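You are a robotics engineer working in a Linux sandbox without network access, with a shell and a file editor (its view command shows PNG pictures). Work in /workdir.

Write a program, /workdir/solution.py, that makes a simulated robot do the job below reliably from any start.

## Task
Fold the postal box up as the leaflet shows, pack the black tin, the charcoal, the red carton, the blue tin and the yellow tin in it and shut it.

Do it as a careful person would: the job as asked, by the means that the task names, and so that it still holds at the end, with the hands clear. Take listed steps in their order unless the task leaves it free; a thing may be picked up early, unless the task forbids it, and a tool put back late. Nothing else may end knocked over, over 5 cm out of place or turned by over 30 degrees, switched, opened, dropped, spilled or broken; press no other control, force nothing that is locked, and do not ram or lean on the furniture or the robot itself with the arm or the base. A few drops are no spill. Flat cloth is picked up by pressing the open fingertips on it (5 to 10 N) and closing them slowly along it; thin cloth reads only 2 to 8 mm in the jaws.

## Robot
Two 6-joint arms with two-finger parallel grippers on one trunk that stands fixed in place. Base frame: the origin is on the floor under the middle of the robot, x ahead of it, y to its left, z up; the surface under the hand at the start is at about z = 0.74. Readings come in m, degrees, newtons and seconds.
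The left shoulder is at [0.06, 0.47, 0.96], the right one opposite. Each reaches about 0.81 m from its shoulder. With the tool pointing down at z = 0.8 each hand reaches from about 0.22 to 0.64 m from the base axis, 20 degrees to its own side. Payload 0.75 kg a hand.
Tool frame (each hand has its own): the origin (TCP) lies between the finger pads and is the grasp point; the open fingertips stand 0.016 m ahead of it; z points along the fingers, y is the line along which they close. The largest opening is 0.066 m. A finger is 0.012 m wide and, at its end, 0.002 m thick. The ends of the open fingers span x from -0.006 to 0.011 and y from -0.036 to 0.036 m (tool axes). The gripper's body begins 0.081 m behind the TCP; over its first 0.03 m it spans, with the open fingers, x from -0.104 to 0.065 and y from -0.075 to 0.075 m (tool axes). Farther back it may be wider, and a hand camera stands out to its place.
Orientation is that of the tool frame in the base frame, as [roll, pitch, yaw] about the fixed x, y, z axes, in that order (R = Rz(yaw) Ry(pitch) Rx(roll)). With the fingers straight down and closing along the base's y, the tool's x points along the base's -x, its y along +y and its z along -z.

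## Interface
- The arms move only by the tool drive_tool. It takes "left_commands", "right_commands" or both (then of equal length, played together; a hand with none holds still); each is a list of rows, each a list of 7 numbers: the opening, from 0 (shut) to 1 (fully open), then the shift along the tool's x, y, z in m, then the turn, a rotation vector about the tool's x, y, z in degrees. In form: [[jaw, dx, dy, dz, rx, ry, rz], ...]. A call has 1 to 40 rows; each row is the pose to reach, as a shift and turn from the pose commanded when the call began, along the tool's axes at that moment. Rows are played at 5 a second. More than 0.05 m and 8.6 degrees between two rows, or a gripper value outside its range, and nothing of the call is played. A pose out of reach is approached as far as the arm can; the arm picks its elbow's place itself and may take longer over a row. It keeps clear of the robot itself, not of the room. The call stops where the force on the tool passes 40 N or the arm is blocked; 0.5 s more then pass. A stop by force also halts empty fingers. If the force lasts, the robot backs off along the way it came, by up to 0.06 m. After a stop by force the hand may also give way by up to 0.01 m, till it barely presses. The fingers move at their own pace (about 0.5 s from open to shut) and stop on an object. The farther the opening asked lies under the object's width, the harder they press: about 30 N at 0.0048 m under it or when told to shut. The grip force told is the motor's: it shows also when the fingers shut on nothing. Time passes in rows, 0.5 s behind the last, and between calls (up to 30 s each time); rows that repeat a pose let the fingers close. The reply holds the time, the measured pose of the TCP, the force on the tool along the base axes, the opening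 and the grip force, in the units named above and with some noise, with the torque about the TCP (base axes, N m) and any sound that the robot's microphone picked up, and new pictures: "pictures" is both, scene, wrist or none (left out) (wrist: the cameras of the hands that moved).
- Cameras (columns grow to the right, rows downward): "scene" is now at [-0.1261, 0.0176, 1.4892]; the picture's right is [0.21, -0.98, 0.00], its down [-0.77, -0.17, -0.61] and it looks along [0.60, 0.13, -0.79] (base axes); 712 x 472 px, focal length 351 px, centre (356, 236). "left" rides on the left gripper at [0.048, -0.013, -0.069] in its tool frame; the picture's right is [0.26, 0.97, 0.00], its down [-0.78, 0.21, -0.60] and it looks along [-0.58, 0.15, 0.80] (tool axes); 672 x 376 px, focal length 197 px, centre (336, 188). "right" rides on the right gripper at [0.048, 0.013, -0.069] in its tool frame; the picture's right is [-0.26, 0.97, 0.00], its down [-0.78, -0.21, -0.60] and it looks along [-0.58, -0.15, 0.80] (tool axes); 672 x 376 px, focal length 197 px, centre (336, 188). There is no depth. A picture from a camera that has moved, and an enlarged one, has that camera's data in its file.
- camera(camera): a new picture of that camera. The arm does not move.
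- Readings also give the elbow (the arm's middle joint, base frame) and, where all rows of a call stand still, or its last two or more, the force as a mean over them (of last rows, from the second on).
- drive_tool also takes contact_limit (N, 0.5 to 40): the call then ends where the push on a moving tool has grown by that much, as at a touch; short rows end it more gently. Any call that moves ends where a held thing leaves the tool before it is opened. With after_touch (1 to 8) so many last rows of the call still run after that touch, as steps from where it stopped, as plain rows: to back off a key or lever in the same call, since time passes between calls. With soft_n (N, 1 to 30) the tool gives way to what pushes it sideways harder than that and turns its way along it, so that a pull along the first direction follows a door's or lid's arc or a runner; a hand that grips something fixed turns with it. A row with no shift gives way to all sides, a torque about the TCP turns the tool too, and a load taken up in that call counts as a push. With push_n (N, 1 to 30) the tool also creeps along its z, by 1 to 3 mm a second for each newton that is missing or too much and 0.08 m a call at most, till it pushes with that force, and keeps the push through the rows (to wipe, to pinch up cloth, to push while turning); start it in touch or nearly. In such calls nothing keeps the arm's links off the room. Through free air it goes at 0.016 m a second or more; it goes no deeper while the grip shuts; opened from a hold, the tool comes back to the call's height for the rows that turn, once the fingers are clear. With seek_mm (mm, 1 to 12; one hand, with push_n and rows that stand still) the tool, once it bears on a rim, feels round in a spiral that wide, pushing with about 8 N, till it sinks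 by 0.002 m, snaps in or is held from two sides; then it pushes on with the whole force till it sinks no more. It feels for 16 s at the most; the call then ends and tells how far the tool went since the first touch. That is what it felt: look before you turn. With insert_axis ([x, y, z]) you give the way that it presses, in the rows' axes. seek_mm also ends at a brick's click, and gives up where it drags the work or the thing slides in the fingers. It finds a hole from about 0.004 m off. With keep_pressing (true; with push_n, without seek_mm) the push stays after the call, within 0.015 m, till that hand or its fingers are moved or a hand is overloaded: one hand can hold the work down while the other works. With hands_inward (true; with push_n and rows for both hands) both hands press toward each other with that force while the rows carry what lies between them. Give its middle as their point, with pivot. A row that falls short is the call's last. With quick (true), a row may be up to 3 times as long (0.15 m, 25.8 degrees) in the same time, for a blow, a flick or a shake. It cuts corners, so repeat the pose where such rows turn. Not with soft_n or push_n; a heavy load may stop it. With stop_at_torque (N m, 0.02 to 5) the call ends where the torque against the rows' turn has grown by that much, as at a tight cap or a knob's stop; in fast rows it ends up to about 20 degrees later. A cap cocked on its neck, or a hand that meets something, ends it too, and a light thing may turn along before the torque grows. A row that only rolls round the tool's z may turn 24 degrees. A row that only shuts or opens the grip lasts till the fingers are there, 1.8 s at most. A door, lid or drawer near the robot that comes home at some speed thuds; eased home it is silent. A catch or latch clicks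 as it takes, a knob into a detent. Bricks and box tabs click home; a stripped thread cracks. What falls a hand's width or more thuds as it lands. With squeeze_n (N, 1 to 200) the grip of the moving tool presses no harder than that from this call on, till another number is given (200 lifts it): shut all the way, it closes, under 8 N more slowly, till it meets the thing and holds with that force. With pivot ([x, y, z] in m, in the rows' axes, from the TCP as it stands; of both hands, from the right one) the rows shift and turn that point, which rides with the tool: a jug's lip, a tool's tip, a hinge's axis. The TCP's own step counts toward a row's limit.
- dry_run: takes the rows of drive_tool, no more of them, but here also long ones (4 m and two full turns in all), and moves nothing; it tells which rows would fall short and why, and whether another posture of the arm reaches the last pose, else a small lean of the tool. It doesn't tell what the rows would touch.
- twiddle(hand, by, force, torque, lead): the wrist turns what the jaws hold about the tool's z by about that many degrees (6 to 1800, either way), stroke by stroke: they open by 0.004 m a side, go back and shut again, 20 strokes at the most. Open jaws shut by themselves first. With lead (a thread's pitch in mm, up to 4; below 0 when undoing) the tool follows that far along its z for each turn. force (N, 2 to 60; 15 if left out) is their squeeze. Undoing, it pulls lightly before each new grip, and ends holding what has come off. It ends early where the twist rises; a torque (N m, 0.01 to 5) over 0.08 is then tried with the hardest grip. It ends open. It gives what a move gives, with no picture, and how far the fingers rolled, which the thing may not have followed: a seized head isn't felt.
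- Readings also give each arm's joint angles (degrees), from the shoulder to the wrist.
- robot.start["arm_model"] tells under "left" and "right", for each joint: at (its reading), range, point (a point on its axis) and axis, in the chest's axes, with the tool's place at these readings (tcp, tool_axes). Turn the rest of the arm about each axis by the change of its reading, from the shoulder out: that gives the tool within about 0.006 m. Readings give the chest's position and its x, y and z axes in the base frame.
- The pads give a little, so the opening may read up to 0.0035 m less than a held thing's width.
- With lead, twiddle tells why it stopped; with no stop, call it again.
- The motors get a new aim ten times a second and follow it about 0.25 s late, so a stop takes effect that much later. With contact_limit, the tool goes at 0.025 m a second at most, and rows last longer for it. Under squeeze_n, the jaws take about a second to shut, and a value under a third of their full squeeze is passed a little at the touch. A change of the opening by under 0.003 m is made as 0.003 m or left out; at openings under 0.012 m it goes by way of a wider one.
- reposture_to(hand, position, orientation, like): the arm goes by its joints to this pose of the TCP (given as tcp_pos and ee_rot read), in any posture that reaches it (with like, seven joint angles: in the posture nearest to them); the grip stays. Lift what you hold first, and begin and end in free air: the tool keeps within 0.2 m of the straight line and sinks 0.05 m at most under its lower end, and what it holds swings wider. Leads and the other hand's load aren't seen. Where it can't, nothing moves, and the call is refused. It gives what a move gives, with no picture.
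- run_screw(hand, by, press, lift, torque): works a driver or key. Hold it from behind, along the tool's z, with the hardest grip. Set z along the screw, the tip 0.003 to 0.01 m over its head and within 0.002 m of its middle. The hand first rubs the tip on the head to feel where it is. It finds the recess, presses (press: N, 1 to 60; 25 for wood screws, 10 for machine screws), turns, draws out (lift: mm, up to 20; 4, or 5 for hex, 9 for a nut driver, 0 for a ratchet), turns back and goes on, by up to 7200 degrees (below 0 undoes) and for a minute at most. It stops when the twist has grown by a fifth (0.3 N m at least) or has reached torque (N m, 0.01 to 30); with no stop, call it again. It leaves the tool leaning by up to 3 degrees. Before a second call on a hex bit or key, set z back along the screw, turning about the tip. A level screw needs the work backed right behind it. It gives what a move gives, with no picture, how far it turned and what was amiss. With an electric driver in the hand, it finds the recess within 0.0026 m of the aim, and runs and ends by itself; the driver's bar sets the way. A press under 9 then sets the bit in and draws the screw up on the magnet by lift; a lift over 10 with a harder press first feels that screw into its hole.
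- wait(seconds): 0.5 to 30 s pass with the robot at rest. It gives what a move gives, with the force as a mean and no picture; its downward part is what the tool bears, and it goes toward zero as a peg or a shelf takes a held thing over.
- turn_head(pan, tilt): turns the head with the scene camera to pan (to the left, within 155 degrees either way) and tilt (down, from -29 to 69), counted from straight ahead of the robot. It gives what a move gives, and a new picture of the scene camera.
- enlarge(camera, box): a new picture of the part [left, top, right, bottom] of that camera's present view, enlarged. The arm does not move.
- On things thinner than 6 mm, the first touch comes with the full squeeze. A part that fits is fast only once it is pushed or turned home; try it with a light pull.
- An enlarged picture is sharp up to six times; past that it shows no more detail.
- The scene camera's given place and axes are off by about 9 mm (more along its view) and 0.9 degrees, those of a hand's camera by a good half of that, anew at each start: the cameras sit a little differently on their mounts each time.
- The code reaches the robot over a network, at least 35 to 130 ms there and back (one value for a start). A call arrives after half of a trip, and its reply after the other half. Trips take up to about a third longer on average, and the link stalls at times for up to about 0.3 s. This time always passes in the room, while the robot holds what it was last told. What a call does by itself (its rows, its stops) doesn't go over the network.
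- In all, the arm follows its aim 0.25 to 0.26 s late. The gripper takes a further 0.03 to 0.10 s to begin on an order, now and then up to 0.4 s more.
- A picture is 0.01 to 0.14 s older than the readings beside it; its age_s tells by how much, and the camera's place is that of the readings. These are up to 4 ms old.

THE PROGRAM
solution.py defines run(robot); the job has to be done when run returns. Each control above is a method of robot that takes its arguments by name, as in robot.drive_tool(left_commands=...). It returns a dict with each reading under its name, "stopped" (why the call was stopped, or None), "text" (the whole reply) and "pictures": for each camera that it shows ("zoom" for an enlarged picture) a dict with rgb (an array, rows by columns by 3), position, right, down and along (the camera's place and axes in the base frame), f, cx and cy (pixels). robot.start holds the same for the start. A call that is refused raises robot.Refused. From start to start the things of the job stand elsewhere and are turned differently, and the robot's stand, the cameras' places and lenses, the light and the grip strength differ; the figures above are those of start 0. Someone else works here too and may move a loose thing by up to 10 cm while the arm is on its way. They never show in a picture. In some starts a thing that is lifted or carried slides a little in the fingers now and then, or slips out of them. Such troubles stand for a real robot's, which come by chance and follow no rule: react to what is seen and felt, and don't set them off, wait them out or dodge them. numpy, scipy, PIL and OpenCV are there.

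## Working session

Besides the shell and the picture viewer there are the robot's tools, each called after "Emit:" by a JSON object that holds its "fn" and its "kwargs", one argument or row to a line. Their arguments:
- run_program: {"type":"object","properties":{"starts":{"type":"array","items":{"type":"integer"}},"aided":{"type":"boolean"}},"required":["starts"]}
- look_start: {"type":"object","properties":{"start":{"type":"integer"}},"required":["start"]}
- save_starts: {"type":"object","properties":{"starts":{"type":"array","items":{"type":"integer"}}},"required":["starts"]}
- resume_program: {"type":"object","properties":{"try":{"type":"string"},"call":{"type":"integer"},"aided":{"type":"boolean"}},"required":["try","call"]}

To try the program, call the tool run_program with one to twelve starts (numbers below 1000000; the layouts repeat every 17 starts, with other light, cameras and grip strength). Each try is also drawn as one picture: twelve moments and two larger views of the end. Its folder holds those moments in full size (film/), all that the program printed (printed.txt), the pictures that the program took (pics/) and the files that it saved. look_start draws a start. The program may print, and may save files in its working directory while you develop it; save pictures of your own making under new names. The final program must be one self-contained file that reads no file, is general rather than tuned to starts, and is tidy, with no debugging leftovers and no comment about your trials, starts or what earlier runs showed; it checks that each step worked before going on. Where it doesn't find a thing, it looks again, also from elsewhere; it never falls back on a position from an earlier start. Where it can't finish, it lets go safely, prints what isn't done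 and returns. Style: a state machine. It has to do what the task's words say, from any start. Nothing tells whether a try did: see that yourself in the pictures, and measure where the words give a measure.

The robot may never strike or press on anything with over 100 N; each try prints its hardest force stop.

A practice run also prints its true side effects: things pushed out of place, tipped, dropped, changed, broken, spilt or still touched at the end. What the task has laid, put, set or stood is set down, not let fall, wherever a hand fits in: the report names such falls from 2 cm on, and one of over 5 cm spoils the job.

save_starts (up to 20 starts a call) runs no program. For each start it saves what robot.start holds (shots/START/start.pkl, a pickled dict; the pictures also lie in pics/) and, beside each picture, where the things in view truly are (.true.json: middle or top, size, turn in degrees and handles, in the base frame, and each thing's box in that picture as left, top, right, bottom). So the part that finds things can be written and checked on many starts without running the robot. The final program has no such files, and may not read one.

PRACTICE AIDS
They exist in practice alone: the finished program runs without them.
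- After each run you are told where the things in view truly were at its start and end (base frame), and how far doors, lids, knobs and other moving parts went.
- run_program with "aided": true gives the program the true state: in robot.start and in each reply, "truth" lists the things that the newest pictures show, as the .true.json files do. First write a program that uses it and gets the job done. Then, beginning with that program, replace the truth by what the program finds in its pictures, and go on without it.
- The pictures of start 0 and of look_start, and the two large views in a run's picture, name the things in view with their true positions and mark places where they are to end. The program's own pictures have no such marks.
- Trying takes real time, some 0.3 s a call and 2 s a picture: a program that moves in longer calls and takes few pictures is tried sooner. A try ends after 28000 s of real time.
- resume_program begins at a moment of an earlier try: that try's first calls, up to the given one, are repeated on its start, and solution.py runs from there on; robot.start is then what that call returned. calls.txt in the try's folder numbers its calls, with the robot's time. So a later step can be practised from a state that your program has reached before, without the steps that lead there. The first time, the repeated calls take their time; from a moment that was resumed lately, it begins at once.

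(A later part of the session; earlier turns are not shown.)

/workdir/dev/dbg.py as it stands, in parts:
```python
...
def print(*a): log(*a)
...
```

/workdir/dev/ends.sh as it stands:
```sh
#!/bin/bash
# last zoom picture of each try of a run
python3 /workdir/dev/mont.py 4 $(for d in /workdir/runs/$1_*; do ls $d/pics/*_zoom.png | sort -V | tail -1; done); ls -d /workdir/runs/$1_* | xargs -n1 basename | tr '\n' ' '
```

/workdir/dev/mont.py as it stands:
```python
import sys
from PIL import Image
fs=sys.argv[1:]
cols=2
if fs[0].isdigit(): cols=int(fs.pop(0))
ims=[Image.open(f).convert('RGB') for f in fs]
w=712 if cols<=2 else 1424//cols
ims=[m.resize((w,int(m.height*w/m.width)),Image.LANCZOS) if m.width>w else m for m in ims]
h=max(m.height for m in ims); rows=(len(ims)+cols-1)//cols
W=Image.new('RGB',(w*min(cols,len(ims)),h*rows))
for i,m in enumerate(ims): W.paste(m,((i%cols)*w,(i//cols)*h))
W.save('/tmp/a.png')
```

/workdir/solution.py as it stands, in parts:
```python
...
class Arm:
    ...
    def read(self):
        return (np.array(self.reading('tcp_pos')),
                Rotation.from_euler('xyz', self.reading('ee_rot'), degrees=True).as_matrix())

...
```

View /tmp/a.png

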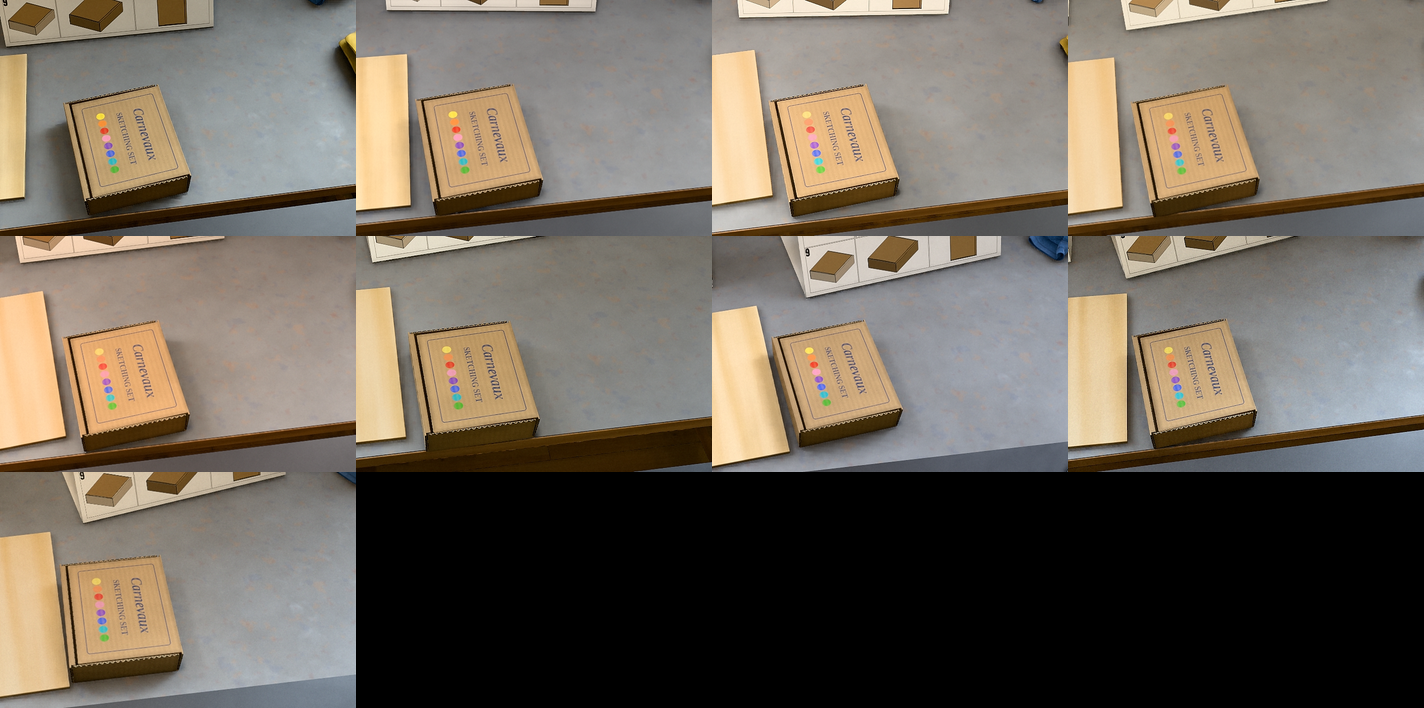

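View /tmp/b.png

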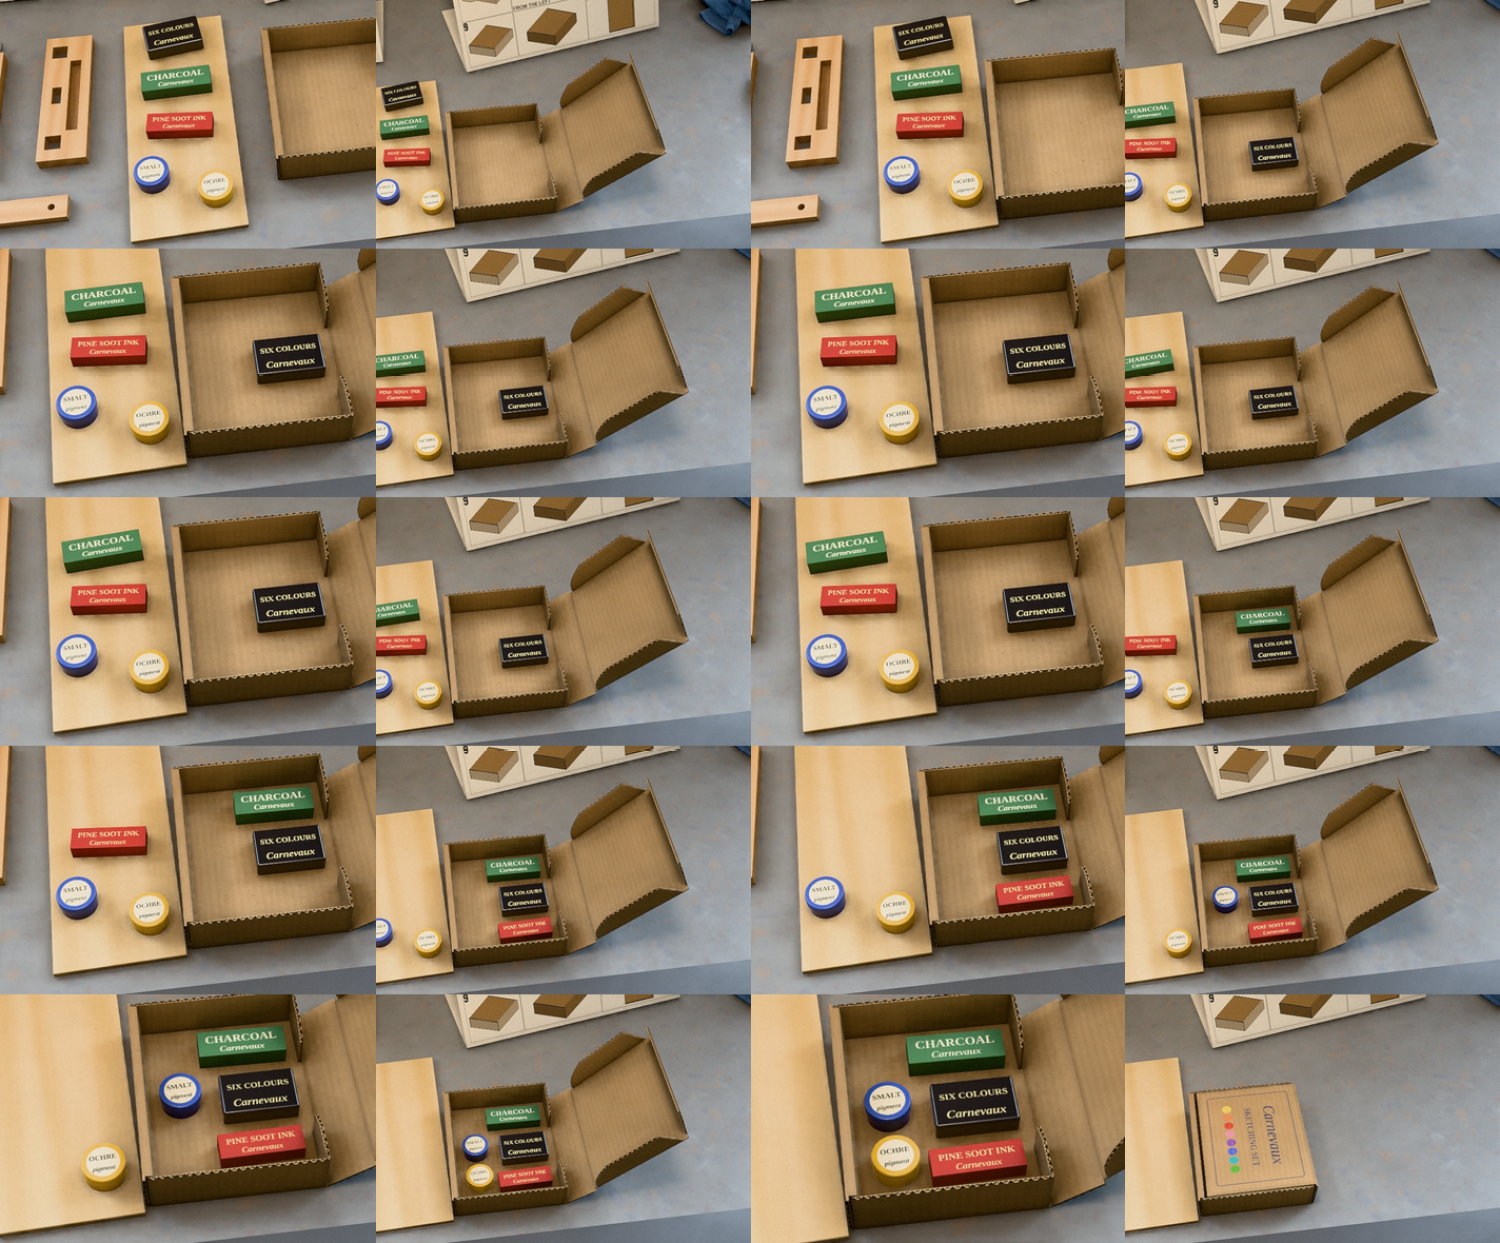

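Emit:
{"fn": "run_program", "kwargs": {
  "starts": [248,249,250,251,253,254,255,256]
}}

```text
start 248: the program ran to its end; ended at 1074 s after 566 calls; force stops 0; side effects: none; picture: runs/112_start248/film.png
truly, at the start (base frame, m): postal box middle [0.38, -0.167, 0.741], turned -176.0 degrees; black tin middle [0.521, 0.119, 0.758], turned -92.0 degrees; postal box inside top [0.38, -0.169, 0.743], turned -176.0 degrees; charcoal middle [0.447, 0.13, 0.758], turned -99.0 degrees; red carton middle [0.383, 0.14, 0.757], turned -106.0 degrees; blue tin middle [0.324, 0.186, 0.758], turned -99.0 degrees; yellow tin middle [0.284, 0.121, 0.758], turned -99.0 degrees; order board middle [0.403, 0.137, 0.744], turned -99.0 degrees; postal box inner wall middle [0.369, -0.008, 0.741], turned to -0.0 degrees (shut 90.0, open 0.0); postal box wall top middle [0.371, -0.034, 0.741], turned to -0.0 degrees (shut 90.0, open 0.0); picture ledge middle [0.455, 0.272, 0.748], turned 0.0 degrees; postal box front wall middle [0.373, -0.062, 0.741], turned to -0.0 degrees (shut 90.0, open 0.0); postal box right front ear middle [0.253, -0.068, 0.741], turned to -0.0 degrees (shut 90.0, open 0.0); top rail middle [0.3, 0.35, 0.746], turned -90.0 degrees; postal box right side middle [0.259, -0.175, 0.741], turned to 0.0 degrees (shut 90.0, open 0.0); postal box left front ear middle [0.493, -0.052, 0.741], turned to -0.0 degrees (shut 90.0, open 0.0)
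truly, at the end (base frame, m): postal box middle [0.361, -0.043, 0.741], turned -175.0 degrees; black tin middle [0.364, -0.07, 0.753], turned -85.0 degrees; postal box inside top [0.361, -0.045, 0.743], turned -175.0 degrees; charcoal middle [0.424, -0.058, 0.753], turned -85.0 degrees; red carton middle [0.309, -0.073, 0.752], turned -85.0 degrees; blue tin middle [0.367, 0.003, 0.753], turned -93.0 degrees; yellow tin middle [0.312, -0.003, 0.753], turned -94.0 degrees; ledge peg middle [0.283, 0.49, 0.747], turned -90.0 degrees; folded yellow painting shirt middle [0.41, -0.625, 0.771], turned -89.0 degrees; wing nut middle [0.285, 0.542, 0.749], turned -90.0 degrees; top rail middle [0.3, 0.35, 0.746], turned -90.0 degrees; folded yellow painting shirt middle [0.42, -0.62, 0.75], turned -91.0 degrees; easel foot middle [0.45, 0.42, 0.766], turned -90.0 degrees; wing nut middle [0.285, 0.608, 0.749], turned -90.0 degrees; easel upright middle [0.455, 0.363, 0.749], turned -90.0 degrees; weighted easel sole middle [0.435, 0.575, 0.754], turned -90.0 degrees
truly, parts that move: postal box inner wall turns from 90 (shut) to 0 (open) degrees: -0 at the start, -0 to 108.8 on the way, 85.3 at the end; postal box wall top turns from 90 (shut) to 0 (open) degrees: -0 at the start, -0.3 to 96.7 on the way, 93.8 at the end; postal box front wall turns from 90 (shut) to 0 (open) degrees: -0 at the start, -1.3 to 90.5 on the way, 89.4 at the end; postal box right front ear turns from 90 (shut) to 0 (open) degrees: -0 at the start, -43.7 to 145.9 on the way, 89.6 at the end; postal box right side turns from 90 (shut) to 0 (open) degrees: 0 at the start, -0.9 to 152.4 on the way, 90.6 at the end; postal box left front ear turns from 90 (shut) to 0 (open) degrees: -0 at the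 start, -35.8 to 144.6 on the way, 89.6 at the end; postal box lid flap turns from 90 (shut) to 0 (open) degrees: 0 at the start, -17.3 to 117.7 on the way, 86 at the end; postal box right lid wing turns from 90 (shut) to 0 (open) degrees: 0 at the start, -0.1 to 149.8 on the way, 88.5 at the end

start 249: the program ran to its end; ended at 1053 s after 580 calls; force stops 0; side effects: none; picture: runs/112_start249/film.png
truly, at the start (base frame, m): postal box middle [0.351, -0.198, 0.741], turned 154.0 degrees; black tin middle [0.517, 0.104, 0.758], turned -81.0 degrees; postal box inside top [0.351, -0.2, 0.743], turned 154.0 degrees; charcoal middle [0.442, 0.102, 0.758], turned -88.0 degrees; red carton middle [0.377, 0.099, 0.757], turned -95.0 degrees; blue tin middle [0.311, 0.133, 0.758], turned -88.0 degrees; yellow tin middle [0.283, 0.062, 0.758], turned -88.0 degrees; postal box front wall middle [0.398, -0.103, 0.741], turned to -0.0 degrees (shut 90.0, open 0.0); postal box left side middle [0.46, -0.251, 0.741], turned to 0.0 degrees (shut 90.0, open 0.0); postal box back wall middle [0.305, -0.293, 0.741], turned to -0.0 degrees (shut 90.0, open 0.0); postal box wall top middle [0.41, -0.079, 0.741], turned to -0.0 degrees (shut 90.0, open 0.0); postal box right side middle [0.243, -0.145, 0.741], turned to 0.0 degrees (shut 90.0, open 0.0); postal box left front ear middle [0.507, -0.155, 0.741], turned to -0.0 degrees (shut 90.0, open 0.0); postal box left back ear middle [0.413, -0.346, 0.741], turned to 0.0 degrees (shut 90.0, open 0.0); postal box inner wall middle [0.422, -0.055, 0.741], turned to -0.0 degrees (shut 90.0, open 0.0); postal box right front ear middle [0.291, -0.049, 0.741], turned to -0.0 degrees (shut 90.0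, open 0.0)
truly, at the end (base frame, m): postal box middle [0.35, -0.054, 0.741], turned -179.0 degrees; black tin middle [0.35, -0.079, 0.753], turned -88.0 degrees; postal box inside top [0.35, -0.055, 0.743], turned -179.0 degrees; charcoal middle [0.407, -0.076, 0.753], turned -89.0 degrees; red carton middle [0.297, -0.082, 0.752], turned -89.0 degrees; blue tin middle [0.359, -0.01, 0.753], turned -87.0 degrees; yellow tin middle [0.303, -0.012, 0.753], turned -87.0 degrees; wing nut middle [0.285, 0.492, 0.749], turned -90.0 degrees; ledge peg middle [0.284, 0.44, 0.747], turned -90.0 degrees; wing nut middle [0.285, 0.558, 0.749], turned -90.0 degrees; folded yellow painting shirt middle [0.41, -0.675, 0.771], turned -89.0 degrees; ledge peg middle [0.284, 0.61, 0.747], turned -90.0 degrees; folded yellow painting shirt middle [0.42, -0.671, 0.75], turned -91.0 degrees; weighted easel sole middle [0.435, 0.525, 0.754], turned -90.0 degrees; top rail middle [0.3, 0.3, 0.746], turned -90.0 degrees; easel foot middle [0.45, 0.37, 0.766], turned -90.0 degrees
truly, parts that move: postal box front wall turns from 90 (shut) to 0 (open) degrees: -0 at the start, -2.5 to 90.5 on the way, 89.4 at the end; postal box left side turns from 90 (shut) to 0 (open) degrees: 0 at the start, -0.2 to 149.5 on the way, 90.4 at the end; postal box back wall turns from 90 (shut) to 0 (open) degrees: -0 at the start, -1 to 90.5 on the way, 87.4 at the end; postal box wall top turns from 90 (shut) to 0 (open) degrees: -0 at the start, -0.2 to 95.1 on the way, 94.4 at the end; postal box right side turns from 90 (shut) to 0 (open) degrees: 0 at the start, -1.1 to 148.7 on the way, 90 at the end; postal box left front ear turns from 90 (shut) to 0 (open) degrees: -0 at the start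, -32.7 to 145.5 on the way, 89.6 at the end; postal box left back ear turns from 90 (shut) to 0 (open) degrees: 0 at the start, -34.1 to 151.3 on the way, 89.4 at the end; postal box inner wall turns from 90 (shut) to 0 (open) degrees: -0 at the start, -0 to 109.7 on the way, 84.7 at the end

start 250: the program ran to its end; ended at 1057 s after 558 calls; force stops 0; side effects: none; picture: runs/112_start250/film.png
truly, at the start (base frame, m): postal box middle [0.404, -0.151, 0.741], turned 178.0 degrees; black tin middle [0.574, 0.159, 0.758], turned -76.0 degrees; postal box inside top [0.404, -0.153, 0.743], turned 178.0 degrees; charcoal middle [0.5, 0.149, 0.758], turned -83.0 degrees; red carton middle [0.435, 0.141, 0.757], turned -90.0 degrees; blue tin middle [0.366, 0.168, 0.758], turned -83.0 degrees; yellow tin middle [0.345, 0.095, 0.758], turned -83.0 degrees; postal box front wall middle [0.407, -0.045, 0.741], turned to -0.0 degrees (shut 90.0, open 0.0); postal box right front ear middle [0.287, -0.04, 0.741], turned to -0.0 degrees (shut 90.0, open 0.0); postal box right side middle [0.283, -0.148, 0.741], turned to 0.0 degrees (shut 90.0, open 0.0); postal box wall top middle [0.408, -0.018, 0.741], turned to -0.0 degrees (shut 90.0, open 0.0); postal box inner wall middle [0.409, 0.009, 0.741], turned to 0.0 degrees (shut 90.0, open 0.0); postal box back wall middle [0.401, -0.257, 0.741], turned to -0.0 degrees (shut 90.0, open 0.0); postal box right back ear middle [0.28, -0.253, 0.741], turned to 0.0 degrees (shut 90.0, open 0.0); top rail middle [0.35, 0.35, 0.746], turned -90.0 degrees; postal box left front ear middle [0.527, -0.047, 0.741], turned to -0.0 degrees (shut 90.0, open 0.0)
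truly, at the end (base frame, m): postal box middle [0.362, -0.043, 0.741], turned -174.0 degrees; black tin middle [0.363, -0.067, 0.753], turned -85.0 degrees; postal box inside top [0.362, -0.045, 0.743], turned -174.0 degrees; charcoal middle [0.422, -0.059, 0.753], turned -84.0 degrees; red carton middle [0.312, -0.074, 0.752], turned -84.0 degrees; blue tin middle [0.368, 0.002, 0.753], turned -76.0 degrees; yellow tin middle [0.311, -0.004, 0.753], turned -77.0 degrees; ledge peg middle [0.333, 0.49, 0.747], turned -90.0 degrees; wing nut middle [0.335, 0.542, 0.749], turned -90.0 degrees; top rail middle [0.35, 0.35, 0.746], turned -90.0 degrees; folded yellow painting shirt middle [0.46, -0.625, 0.771], turned -89.0 degrees; wing nut middle [0.335, 0.608, 0.749], turned -90.0 degrees; folded yellow painting shirt middle [0.47, -0.62, 0.75], turned -91.0 degrees; easel foot middle [0.5, 0.42, 0.766], turned -90.0 degrees; ledge peg middle [0.333, 0.66, 0.747], turned -90.0 degrees; weighted easel sole middle [0.485, 0.575, 0.754], turned -90.0 degrees
truly, parts that move: postal box front wall turns from 90 (shut) to 0 (open) degrees: -0 at the start, -1.8 to 90.5 on the way, 89.4 at the end; postal box right front ear turns from 90 (shut) to 0 (open) degrees: -0 at the start, -30.2 to 147.1 on the way, 89.6 at the end; postal box right side turns from 90 (shut) to 0 (open) degrees: 0 at the start, -0.5 to 148.9 on the way, 89.8 at the end; postal box wall top turns from 90 (shut) to 0 (open) degrees: -0 at the start, -0.3 to 96.8 on the way, 93.8 at the end; postal box inner wall turns from 90 (shut) to 0 (open) degrees: 0 at the start, 0 to 109.8 on the way, 85.4 at the end; postal box back wall turns from 90 (shut) to 0 (open) degrees: -0 at the start, -0.7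 to 90.5 on the way, 87.4 at the end; postal box right back ear turns from 90 (shut) to 0 (open) degrees: 0 at the start, -31.9 to 151.7 on the way, 89.5 at the end; postal box left front ear turns from 90 (shut) to 0 (open) degrees: -0 at the start, -27.8 to 145.2 on the way, 89.6 at the end

start 251: the program ran to its end; ended at 1027 s after 545 calls; force stops 0; side effects: none; picture: runs/112_start251/film.png
truly, at the start (base frame, m): postal box middle [0.405, -0.183, 0.741], turned -156.0 degrees; black tin middle [0.552, 0.141, 0.758], turned -82.0 degrees; postal box inside top [0.405, -0.184, 0.743], turned -156.0 degrees; charcoal middle [0.477, 0.14, 0.758], turned -90.0 degrees; red carton middle [0.412, 0.139, 0.757], turned -96.0 degrees; blue tin middle [0.346, 0.173, 0.758], turned -89.0 degrees; yellow tin middle [0.318, 0.103, 0.758], turned -89.0 degrees; order board middle [0.432, 0.139, 0.744], turned -89.0 degrees; postal box right side middle [0.294, -0.231, 0.741], turned to 0.0 degrees (shut 90.0, open 0.0); postal box front wall middle [0.362, -0.086, 0.741], turned to -0.0 degrees (shut 90.0, open 0.0); postal box back wall middle [0.447, -0.279, 0.741], turned to -0.0 degrees (shut 90.0, open 0.0); postal box wall top middle [0.351, -0.061, 0.741], turned to -0.0 degrees (shut 90.0, open 0.0); picture ledge middle [0.505, 0.272, 0.748], turned 0.0 degrees; postal box right front ear middle [0.251, -0.133, 0.741], turned to -0.0 degrees (shut 90.0, open 0.0); top rail middle [0.35, 0.35, 0.746], turned -90.0 degrees; postal box left side middle [0.515, -0.134, 0.741], turned to 0.0 degrees (shut 90.0, open 0.0)
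truly, at the end (base frame, m): postal box middle [0.351, -0.037, 0.741], turned -174.0 degrees; black tin middle [0.353, -0.064, 0.753], turned -84.0 degrees; postal box inside top [0.352, -0.038, 0.743], turned -174.0 degrees; charcoal middle [0.41, -0.057, 0.753], turned -84.0 degrees; red carton middle [0.3, -0.068, 0.752], turned -84.0 degrees; blue tin middle [0.358, 0.008, 0.753], turned -83.0 degrees; yellow tin middle [0.302, 0.002, 0.753], turned -83.0 degrees; ledge peg middle [0.334, 0.49, 0.747], turned -90.0 degrees; wing nut middle [0.335, 0.542, 0.749], turned -90.0 degrees; top rail middle [0.35, 0.35, 0.746], turned -90.0 degrees; folded yellow painting shirt middle [0.46, -0.625, 0.771], turned -89.0 degrees; wing nut middle [0.335, 0.608, 0.749], turned -90.0 degrees; folded yellow painting shirt middle [0.47, -0.621, 0.75], turned -91.0 degrees; ledge peg middle [0.334, 0.66, 0.747], turned -90.0 degrees; easel foot middle [0.5, 0.42, 0.766], turned -90.0 degrees; weighted easel sole middle [0.485, 0.575, 0.754], turned -90.0 degrees
truly, parts that move: postal box right side turns from 90 (shut) to 0 (open) degrees: 0 at the start, -0.7 to 145.5 on the way, 89.7 at the end; postal box front wall turns from 90 (shut) to 0 (open) degrees: -0 at the start, -1.6 to 90.5 on the way, 89.4 at the end; postal box back wall turns from 90 (shut) to 0 (open) degrees: -0 at the start, -0.7 to 90.5 on the way, 87.4 at the end; postal box wall top turns from 90 (shut) to 0 (open) degrees: -0 at the start, -0.3 to 97.5 on the way, 93.3 at the end; postal box right front ear turns from 90 (shut) to 0 (open) degrees: -0 at the start, -26 to 146.5 on the way, 89.6 at the end; postal box left side turns from 90 (shut) to 0 (open) degrees: 0 at the start, -0.2 to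 149.6 on the way, 90.3 at the end; postal box right lid wing turns from 90 (shut) to 0 (open) degrees: 0 at the start, -0.3 to 149.9 on the way, 87.8 at the end; postal box right back ear turns from 90 (shut) to 0 (open) degrees: 0 at the start, -26.7 to 154.3 on the way, 89.8 at the end

start 253: the program ran to its end; ended at 1014 s after 557 calls; force stops 0; side effects: none; picture: runs/112_start253/film.png
truly, at the start (base frame, m): postal box middle [0.428, -0.114, 0.741], turned 179.0 degrees; black tin middle [0.551, 0.138, 0.758], turned -85.0 degrees; postal box inside top [0.428, -0.116, 0.743], turned 179.0 degrees; charcoal middle [0.476, 0.141, 0.758], turned -92.0 degrees; red carton middle [0.411, 0.143, 0.757], turned -99.0 degrees; blue tin middle [0.348, 0.181, 0.758], turned -92.0 degrees; yellow tin middle [0.315, 0.112, 0.758], turned -92.0 degrees; postal box right side middle [0.307, -0.111, 0.741], turned to 0.0 degrees (shut 90.0, open 0.0); postal box right front ear middle [0.309, -0.004, 0.741], turned to -0.0 degrees (shut 90.0, open 0.0); postal box front wall middle [0.43, -0.008, 0.741], turned to -0.0 degrees (shut 90.0, open 0.0); picture ledge middle [0.505, 0.272, 0.748], turned 0.0 degrees; postal box wall top middle [0.43, 0.019, 0.741], turned to -0.0 degrees (shut 90.0, open 0.0); top rail middle [0.35, 0.35, 0.746], turned -90.0 degrees; easel upright middle [0.506, 0.363, 0.749], turned -90.0 degrees; postal box inner wall middle [0.431, 0.046, 0.741], turned to 0.0 degrees (shut 90.0, open 0.0); postal box right back ear middle [0.305, -0.217, 0.741], turned to 0.0 degrees (shut 90.0, open 0.0)
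truly, at the end (base frame, m): postal box middle [0.361, -0.038, 0.741], turned -174.0 degrees; black tin middle [0.362, -0.066, 0.753], turned -84.0 degrees; charcoal middle [0.42, -0.056, 0.753], turned -84.0 degrees; red carton middle [0.312, -0.077, 0.752], turned -85.0 degrees; blue tin middle [0.367, 0.005, 0.753], turned -86.0 degrees; yellow tin middle [0.31, 0.0, 0.753], turned -86.0 degrees; ledge peg middle [0.334, 0.49, 0.747], turned -90.0 degrees; wing nut middle [0.335, 0.542, 0.749], turned -90.0 degrees; top rail middle [0.35, 0.35, 0.746], turned -90.0 degrees; folded yellow painting shirt middle [0.46, -0.625, 0.771], turned -89.0 degrees; wing nut middle [0.335, 0.608, 0.749], turned -90.0 degrees; folded yellow painting shirt middle [0.47, -0.621, 0.75], turned -91.0 degrees; ledge peg middle [0.334, 0.66, 0.747], turned -90.0 degrees; easel foot middle [0.5, 0.42, 0.766], turned -90.0 degrees; weighted easel sole middle [0.485, 0.575, 0.754], turned -90.0 degrees; easel upright middle [0.506, 0.363, 0.749], turned -90.0 degrees
truly, parts that move: postal box right side turns from 90 (shut) to 0 (open) degrees: 0 at the start, -0.9 to 149.1 on the way, 90.1 at the end; postal box right front ear turns from 90 (shut) to 0 (open) degrees: -0 at the start, -30.8 to 146.5 on the way, 89.6 at the end; postal box front wall turns from 90 (shut) to 0 (open) degrees: -0 at the start, -1.9 to 90.5 on the way, 89.4 at the end; postal box wall top turns from 90 (shut) to 0 (open) degrees: -0 at the start, -0.3 to 97 on the way, 93.8 at the end; postal box inner wall turns from 90 (shut) to 0 (open) degrees: 0 at the start, 0 to 111.2 on the way, 85.4 at the end; postal box right back ear turns from 90 (shut) to 0 (open) degrees: 0 at the start, -32.5 to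 153.9 on the way, 90 at the end; postal box lid flap turns from 90 (shut) to 0 (open) degrees: 0 at the start, -17.9 to 118 on the way, 86.8 at the end; postal box right lid wing turns from 90 (shut) to 0 (open) degrees: 0 at the start, -0.1 to 145.4 on the way, 87.9 at the end

start 254: the program ran to its end; ended at 1077 s after 568 calls; force stops 0; side effects: none; picture: runs/112_start254/film.png
truly, at the start (base frame, m): postal box middle [0.405, -0.167, 0.741], turned -158.0 degrees; black tin middle [0.552, 0.134, 0.758], turned -89.0 degrees; postal box inside top [0.406, -0.169, 0.743], turned -158.0 degrees; charcoal middle [0.478, 0.142, 0.758], turned -96.0 degrees; red carton middle [0.413, 0.148, 0.757], turned -103.0 degrees; blue tin middle [0.352, 0.191, 0.758], turned -96.0 degrees; yellow tin middle [0.315, 0.124, 0.758], turned -96.0 degrees; order board middle [0.433, 0.146, 0.744], turned -96.0 degrees; postal box right front ear middle [0.254, -0.112, 0.741], turned to -0.0 degrees (shut 90.0, open 0.0); postal box front wall middle [0.367, -0.069, 0.741], turned to -0.0 degrees (shut 90.0, open 0.0); postal box right side middle [0.293, -0.212, 0.741], turned to 0.0 degrees (shut 90.0, open 0.0); postal box wall top middle [0.357, -0.044, 0.741], turned to -0.0 degrees (shut 90.0, open 0.0); picture ledge middle [0.505, 0.272, 0.748], turned 0.0 degrees; postal box inner wall middle [0.347, -0.019, 0.741], turned to 0.0 degrees (shut 90.0, open 0.0); top rail middle [0.35, 0.35, 0.746], turned -90.0 degrees; postal box right back ear middle [0.332, -0.309, 0.741], turned to 0.0 degrees (shut 90.0, open 0.0)
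truly, at the end (base frame, m): postal box middle [0.358, -0.047, 0.741], turned -175.0 degrees; black tin middle [0.361, -0.079, 0.753], turned -85.0 degrees; postal box inside top [0.358, -0.049, 0.743], turned -175.0 degrees; charcoal middle [0.416, -0.067, 0.753], turned -85.0 degrees; red carton middle [0.306, -0.083, 0.752], turned -85.0 degrees; blue tin middle [0.365, -0.007, 0.753], turned -91.0 degrees; yellow tin middle [0.308, -0.01, 0.753], turned -91.0 degrees; ledge peg middle [0.334, 0.49, 0.747], turned -90.0 degrees; wing nut middle [0.335, 0.542, 0.749], turned -90.0 degrees; top rail middle [0.35, 0.35, 0.746], turned -90.0 degrees; wing nut middle [0.335, 0.608, 0.749], turned -90.0 degrees; folded yellow painting shirt middle [0.46, -0.625, 0.771], turned -89.0 degrees; folded yellow painting shirt middle [0.47, -0.621, 0.75], turned -91.0 degrees; easel foot middle [0.5, 0.42, 0.766], turned -90.0 degrees; ledge peg middle [0.334, 0.66, 0.747], turned -90.0 degrees; easel upright middle [0.506, 0.363, 0.749], turned -90.0 degrees
truly, parts that move: postal box right front ear turns from 90 (shut) to 0 (open) degrees: -0 at the start, -24.8 to 146.2 on the way, 89.6 at the end; postal box front wall turns from 90 (shut) to 0 (open) degrees: -0 at the start, -1.8 to 90.5 on the way, 89.4 at the end; postal box right side turns from 90 (shut) to 0 (open) degrees: 0 at the start, -0.7 to 145 on the way, 89.6 at the end; postal box wall top turns from 90 (shut) to 0 (open) degrees: -0 at the start, -0.3 to 96.8 on the way, 89.6 at the end; postal box inner wall turns from 90 (shut) to 0 (open) degrees: 0 at the start, 0 to 109.3 on the way, 89.5 at the end; postal box right back ear turns from 90 (shut) to 0 (open) degrees: 0 at the start, -25.6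 to 152.3 on the way, 89.4 at the end; postal box right lid wing turns from 90 (shut) to 0 (open) degrees: 0 at the start, -0.7 to 146.3 on the way, 87.8 at the end; postal box lid flap turns from 90 (shut) to 0 (open) degrees: 0 at the start, -14.7 to 119.3 on the way, 85.5 at the end

start 255: the program ran to its end; ended at 1029 s after 559 calls; force stops 0; side effects: none; picture: runs/112_start255/film.png
truly, at the start (base frame, m): postal box middle [0.397, -0.122, 0.741], turned 153.0 degrees; black tin middle [0.518, 0.158, 0.758], turned -79.0 degrees; postal box inside top [0.397, -0.123, 0.743], turned 153.0 degrees; charcoal middle [0.443, 0.153, 0.758], turned -87.0 degrees; red carton middle [0.378, 0.149, 0.757], turned -93.0 degrees; blue tin middle [0.311, 0.18, 0.758], turned -86.0 degrees; yellow tin middle [0.286, 0.108, 0.758], turned -86.0 degrees; order board middle [0.398, 0.15, 0.744], turned -86.0 degrees; picture ledge middle [0.455, 0.272, 0.748], turned 0.0 degrees; postal box right side middle [0.289, -0.068, 0.741], turned to 0.0 degrees (shut 90.0, open 0.0); postal box back wall middle [0.35, -0.216, 0.741], turned to -0.0 degrees (shut 90.0, open 0.0); postal box right back ear middle [0.243, -0.162, 0.741], turned to 0.0 degrees (shut 90.0, open 0.0); postal box front wall middle [0.445, -0.027, 0.741], turned to -0.0 degrees (shut 90.0, open 0.0); top rail middle [0.3, 0.35, 0.746], turned -90.0 degrees; postal box right front ear middle [0.338, 0.028, 0.741], turned to -0.0 degrees (shut 90.0, open 0.0); easel upright middle [0.456, 0.363, 0.749], turned -90.0 degrees
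truly, at the end (base frame, m): postal box middle [0.365, -0.043, 0.741], turned -174.0 degrees; black tin middle [0.368, -0.072, 0.753], turned -84.0 degrees; postal box inside top [0.365, -0.044, 0.743], turned -174.0 degrees; charcoal middle [0.43, -0.063, 0.753], turned -84.0 degrees; red carton middle [0.316, -0.077, 0.752], turned -84.0 degrees; blue tin middle [0.37, -0.003, 0.753], turned -80.0 degrees; yellow tin middle [0.317, -0.008, 0.753], turned -80.0 degrees; ledge peg middle [0.284, 0.49, 0.747], turned -90.0 degrees; folded yellow painting shirt middle [0.41, -0.625, 0.771], turned -89.0 degrees; wing nut middle [0.285, 0.542, 0.749], turned -90.0 degrees; top rail middle [0.3, 0.35, 0.746], turned -90.0 degrees; folded yellow painting shirt middle [0.42, -0.621, 0.75], turned -91.0 degrees; easel foot middle [0.45, 0.42, 0.766], turned -90.0 degrees; wing nut middle [0.285, 0.608, 0.749], turned -90.0 degrees; easel upright middle [0.456, 0.363, 0.749], turned -90.0 degrees; weighted easel sole middle [0.435, 0.575, 0.754], turned -90.0 degrees
truly, parts that move: postal box right side turns from 90 (shut) to 0 (open) degrees: 0 at the start, -1 to 149 on the way, 90.2 at the end; postal box back wall turns from 90 (shut) to 0 (open) degrees: -0 at the start, -1.1 to 90.5 on the way, 87.4 at the end; postal box right back ear turns from 90 (shut) to 0 (open) degrees: 0 at the start, -31.9 to 154.2 on the way, 89.5 at the end; postal box front wall turns from 90 (shut) to 0 (open) degrees: -0 at the start, -1.4 to 90.5 on the way, 89.4 at the end; postal box right front ear turns from 90 (shut) to 0 (open) degrees: -0 at the start, -30.3 to 146.2 on the way, 89.6 at the end; postal box lid flap turns from 90 (shut) to 0 (open) degrees: 0 at the start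, -19.5 to 116.7 on the way, 85.7 at the end; postal box inner wall turns from 90 (shut) to 0 (open) degrees: 0 at the start, 0 to 109.9 on the way, 85.7 at the end; postal box wall top turns from 90 (shut) to 0 (open) degrees: -0 at the start, -0.3 to 97.3 on the way, 93.5 at the end

start 256: the program ran to its end; ended at 1043 s after 567 calls; force stops 0; side effects: none; picture: runs/112_start256/film.png
truly, at the start (base frame, m): postal box middle [0.39, -0.136, 0.741], turned 177.0 degrees; black tin middle [0.525, 0.187, 0.758], turned -83.0 degrees; postal box inside top [0.39, -0.138, 0.743], turned 177.0 degrees; charcoal middle [0.45, 0.187, 0.758], turned -90.0 degrees; red carton middle [0.385, 0.186, 0.757], turned -97.0 degrees; blue tin middle [0.32, 0.222, 0.758], turned -90.0 degrees; yellow tin middle [0.29, 0.152, 0.758], turned -90.0 degrees; postal box right side middle [0.269, -0.129, 0.741], turned to 0.0 degrees (shut 90.0, open 0.0); postal box front wall middle [0.396, -0.031, 0.741], turned to -0.0 degrees (shut 90.0, open 0.0); postal box right front ear middle [0.276, -0.022, 0.741], turned to -0.0 degrees (shut 90.0, open 0.0); postal box wall top middle [0.398, -0.003, 0.741], turned to -0.0 degrees (shut 90.0, open 0.0); postal box back wall middle [0.384, -0.242, 0.741], turned to -0.0 degrees (shut 90.0, open 0.0); postal box right back ear middle [0.264, -0.234, 0.741], turned to 0.0 degrees (shut 90.0, open 0.0); postal box inner wall middle [0.399, 0.024, 0.741], turned to 0.0 degrees (shut 90.0, open 0.0); postal box left side middle [0.51, -0.143, 0.741], turned to 0.0 degrees (shut 90.0, open 0.0); order board middle [0.405, 0.187, 0.744], turned -90.0 degrees
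truly, at the end (base frame, m): postal box middle [0.358, -0.051, 0.741], turned -170.0 degrees; black tin middle [0.361, -0.076, 0.753], turned -81.0 degrees; postal box inside top [0.358, -0.053, 0.743], turned -170.0 degrees; charcoal middle [0.418, -0.065, 0.753], turned -80.0 degrees; red carton middle [0.31, -0.091, 0.752], turned -81.0 degrees; blue tin middle [0.36, -0.007, 0.753], turned -80.0 degrees; yellow tin middle [0.306, -0.019, 0.753], turned -80.0 degrees; top rail middle [0.3, 0.4, 0.746], turned -90.0 degrees; ledge peg middle [0.284, 0.54, 0.747], turned -90.0 degrees; folded yellow painting shirt middle [0.41, -0.578, 0.771], turned -88.0 degrees; folded yellow painting shirt middle [0.421, -0.573, 0.75], turned -90.0 degrees; wing nut middle [0.285, 0.592, 0.749], turned -90.0 degrees; easel foot middle [0.45, 0.47, 0.766], turned -90.0 degrees; easel upright middle [0.456, 0.413, 0.749], turned -90.0 degrees; wing nut middle [0.285, 0.658, 0.749], turned -90.0 degrees; weighted easel sole middle [0.435, 0.625, 0.754], turned -90.0 degrees
truly, parts that move: postal box right side turns from 90 (shut) to 0 (open) degrees: 0 at the start, -0.7 to 148.5 on the way, 90 at the end; postal box front wall turns from 90 (shut) to 0 (open) degrees: -0 at the start, -2 to 90.5 on the way, 89.4 at the end; postal box right front ear turns from 90 (shut) to 0 (open) degrees: -0 at the start, -28.8 to 147.1 on the way, 89.6 at the end; postal box wall top turns from 90 (shut) to 0 (open) degrees: -0 at the start, -0.3 to 97.1 on the way, 94.5 at the end; postal box back wall turns from 90 (shut) to 0 (open) degrees: -0 at the start, -1.2 to 90.5 on the way, 87.4 at the end; postal box right back ear turns from 90 (shut) to 0 (open) degrees: 0 at the start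, -30.5 to 154.3 on the way, 89.5 at the end; postal box inner wall turns from 90 (shut) to 0 (open) degrees: 0 at the start, 0 to 108.3 on the way, 84.6 at the end; postal box left side turns from 90 (shut) to 0 (open) degrees: 0 at the start, -0.6 to 150.7 on the way, 90.3 at the end
setback: the fingers missed the charcoal
```

```bash
cd /workdir && cmp solution.py bak/final_111.py && echo same && bash dev/ends.sh 112; ls -la /tmp/a.png; python3 dev/lint.py
```

```text
same
112_start248 112_start249 112_start250 112_start251 112_start253 112_start254 112_start255 112_start256 -rw-r--r-- 1 agent agent 902334 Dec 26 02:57 /tmp/a.png
once only: []
frame 665 {'name'}
undefined: set()
long: [] lines 2684
```

View /tmp/a.png

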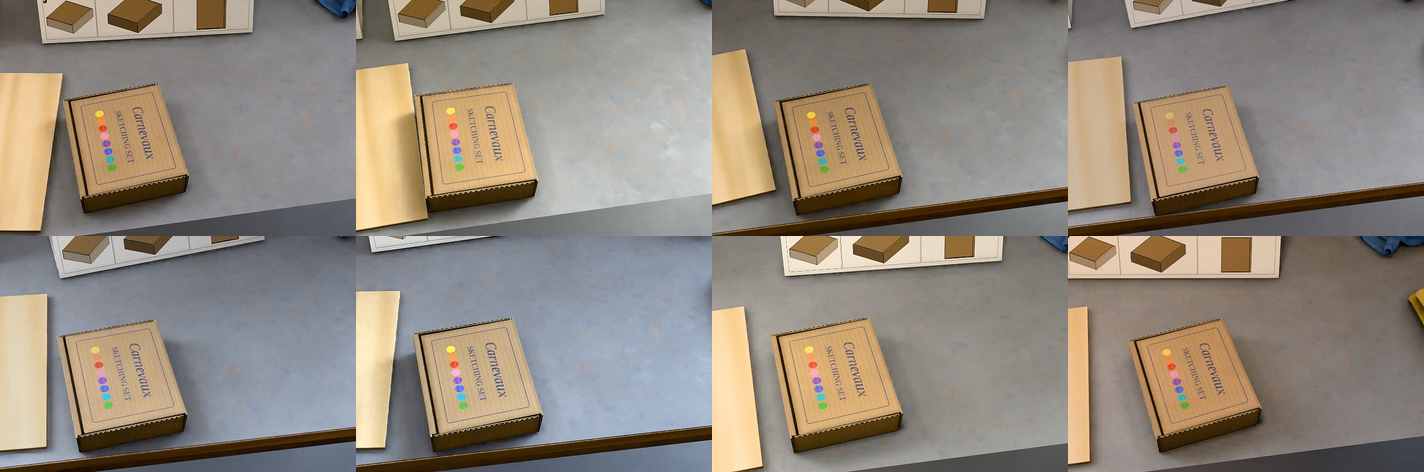

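```bash
cd /workdir && grep -n -i -E "open\(|np\.load|np\.save|pickle|imwrite|imread|truth|debug|TODO|start [0-9]|trial" solution.py | head -20; python3 -c "import ast;ast.parse(open('solution.py').read());print('parses')"; sed -n 1,40p solution.py
```

```text
parses
"""Fold a postal box up from its flat blank, pack five goods in it and shut it.

The flat blank first serves as a gauge for the head's camera and for both arms. From then on the state machine `Job`
reads the box's creases and the goods from pictures, does the first step that is still lacking, and looks again.
"""
import copy
import itertools
import math
import re
from collections import Counter, namedtuple
from contextlib import contextmanager, suppress
from functools import cache, partial
from operator import itemgetter

import cv2
import numpy as np
from scipy.spatial.distance import cdist
from scipy.spatial.transform import Rotation

# ---------------------------------------------------------------- geometry

X, Y, Z = np.eye(3)


def sin(a):
    return np.sin(np.radians(a))


def cos(a):
    return np.cos(np.radians(a))


def unit(v):
    v = np.asarray(v, float)
    return v / np.linalg.norm(v)


def turn(axis, angle):
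    """Rotation matrix about a unit axis; all angles are in degrees."""
    x, y, z = axis
```

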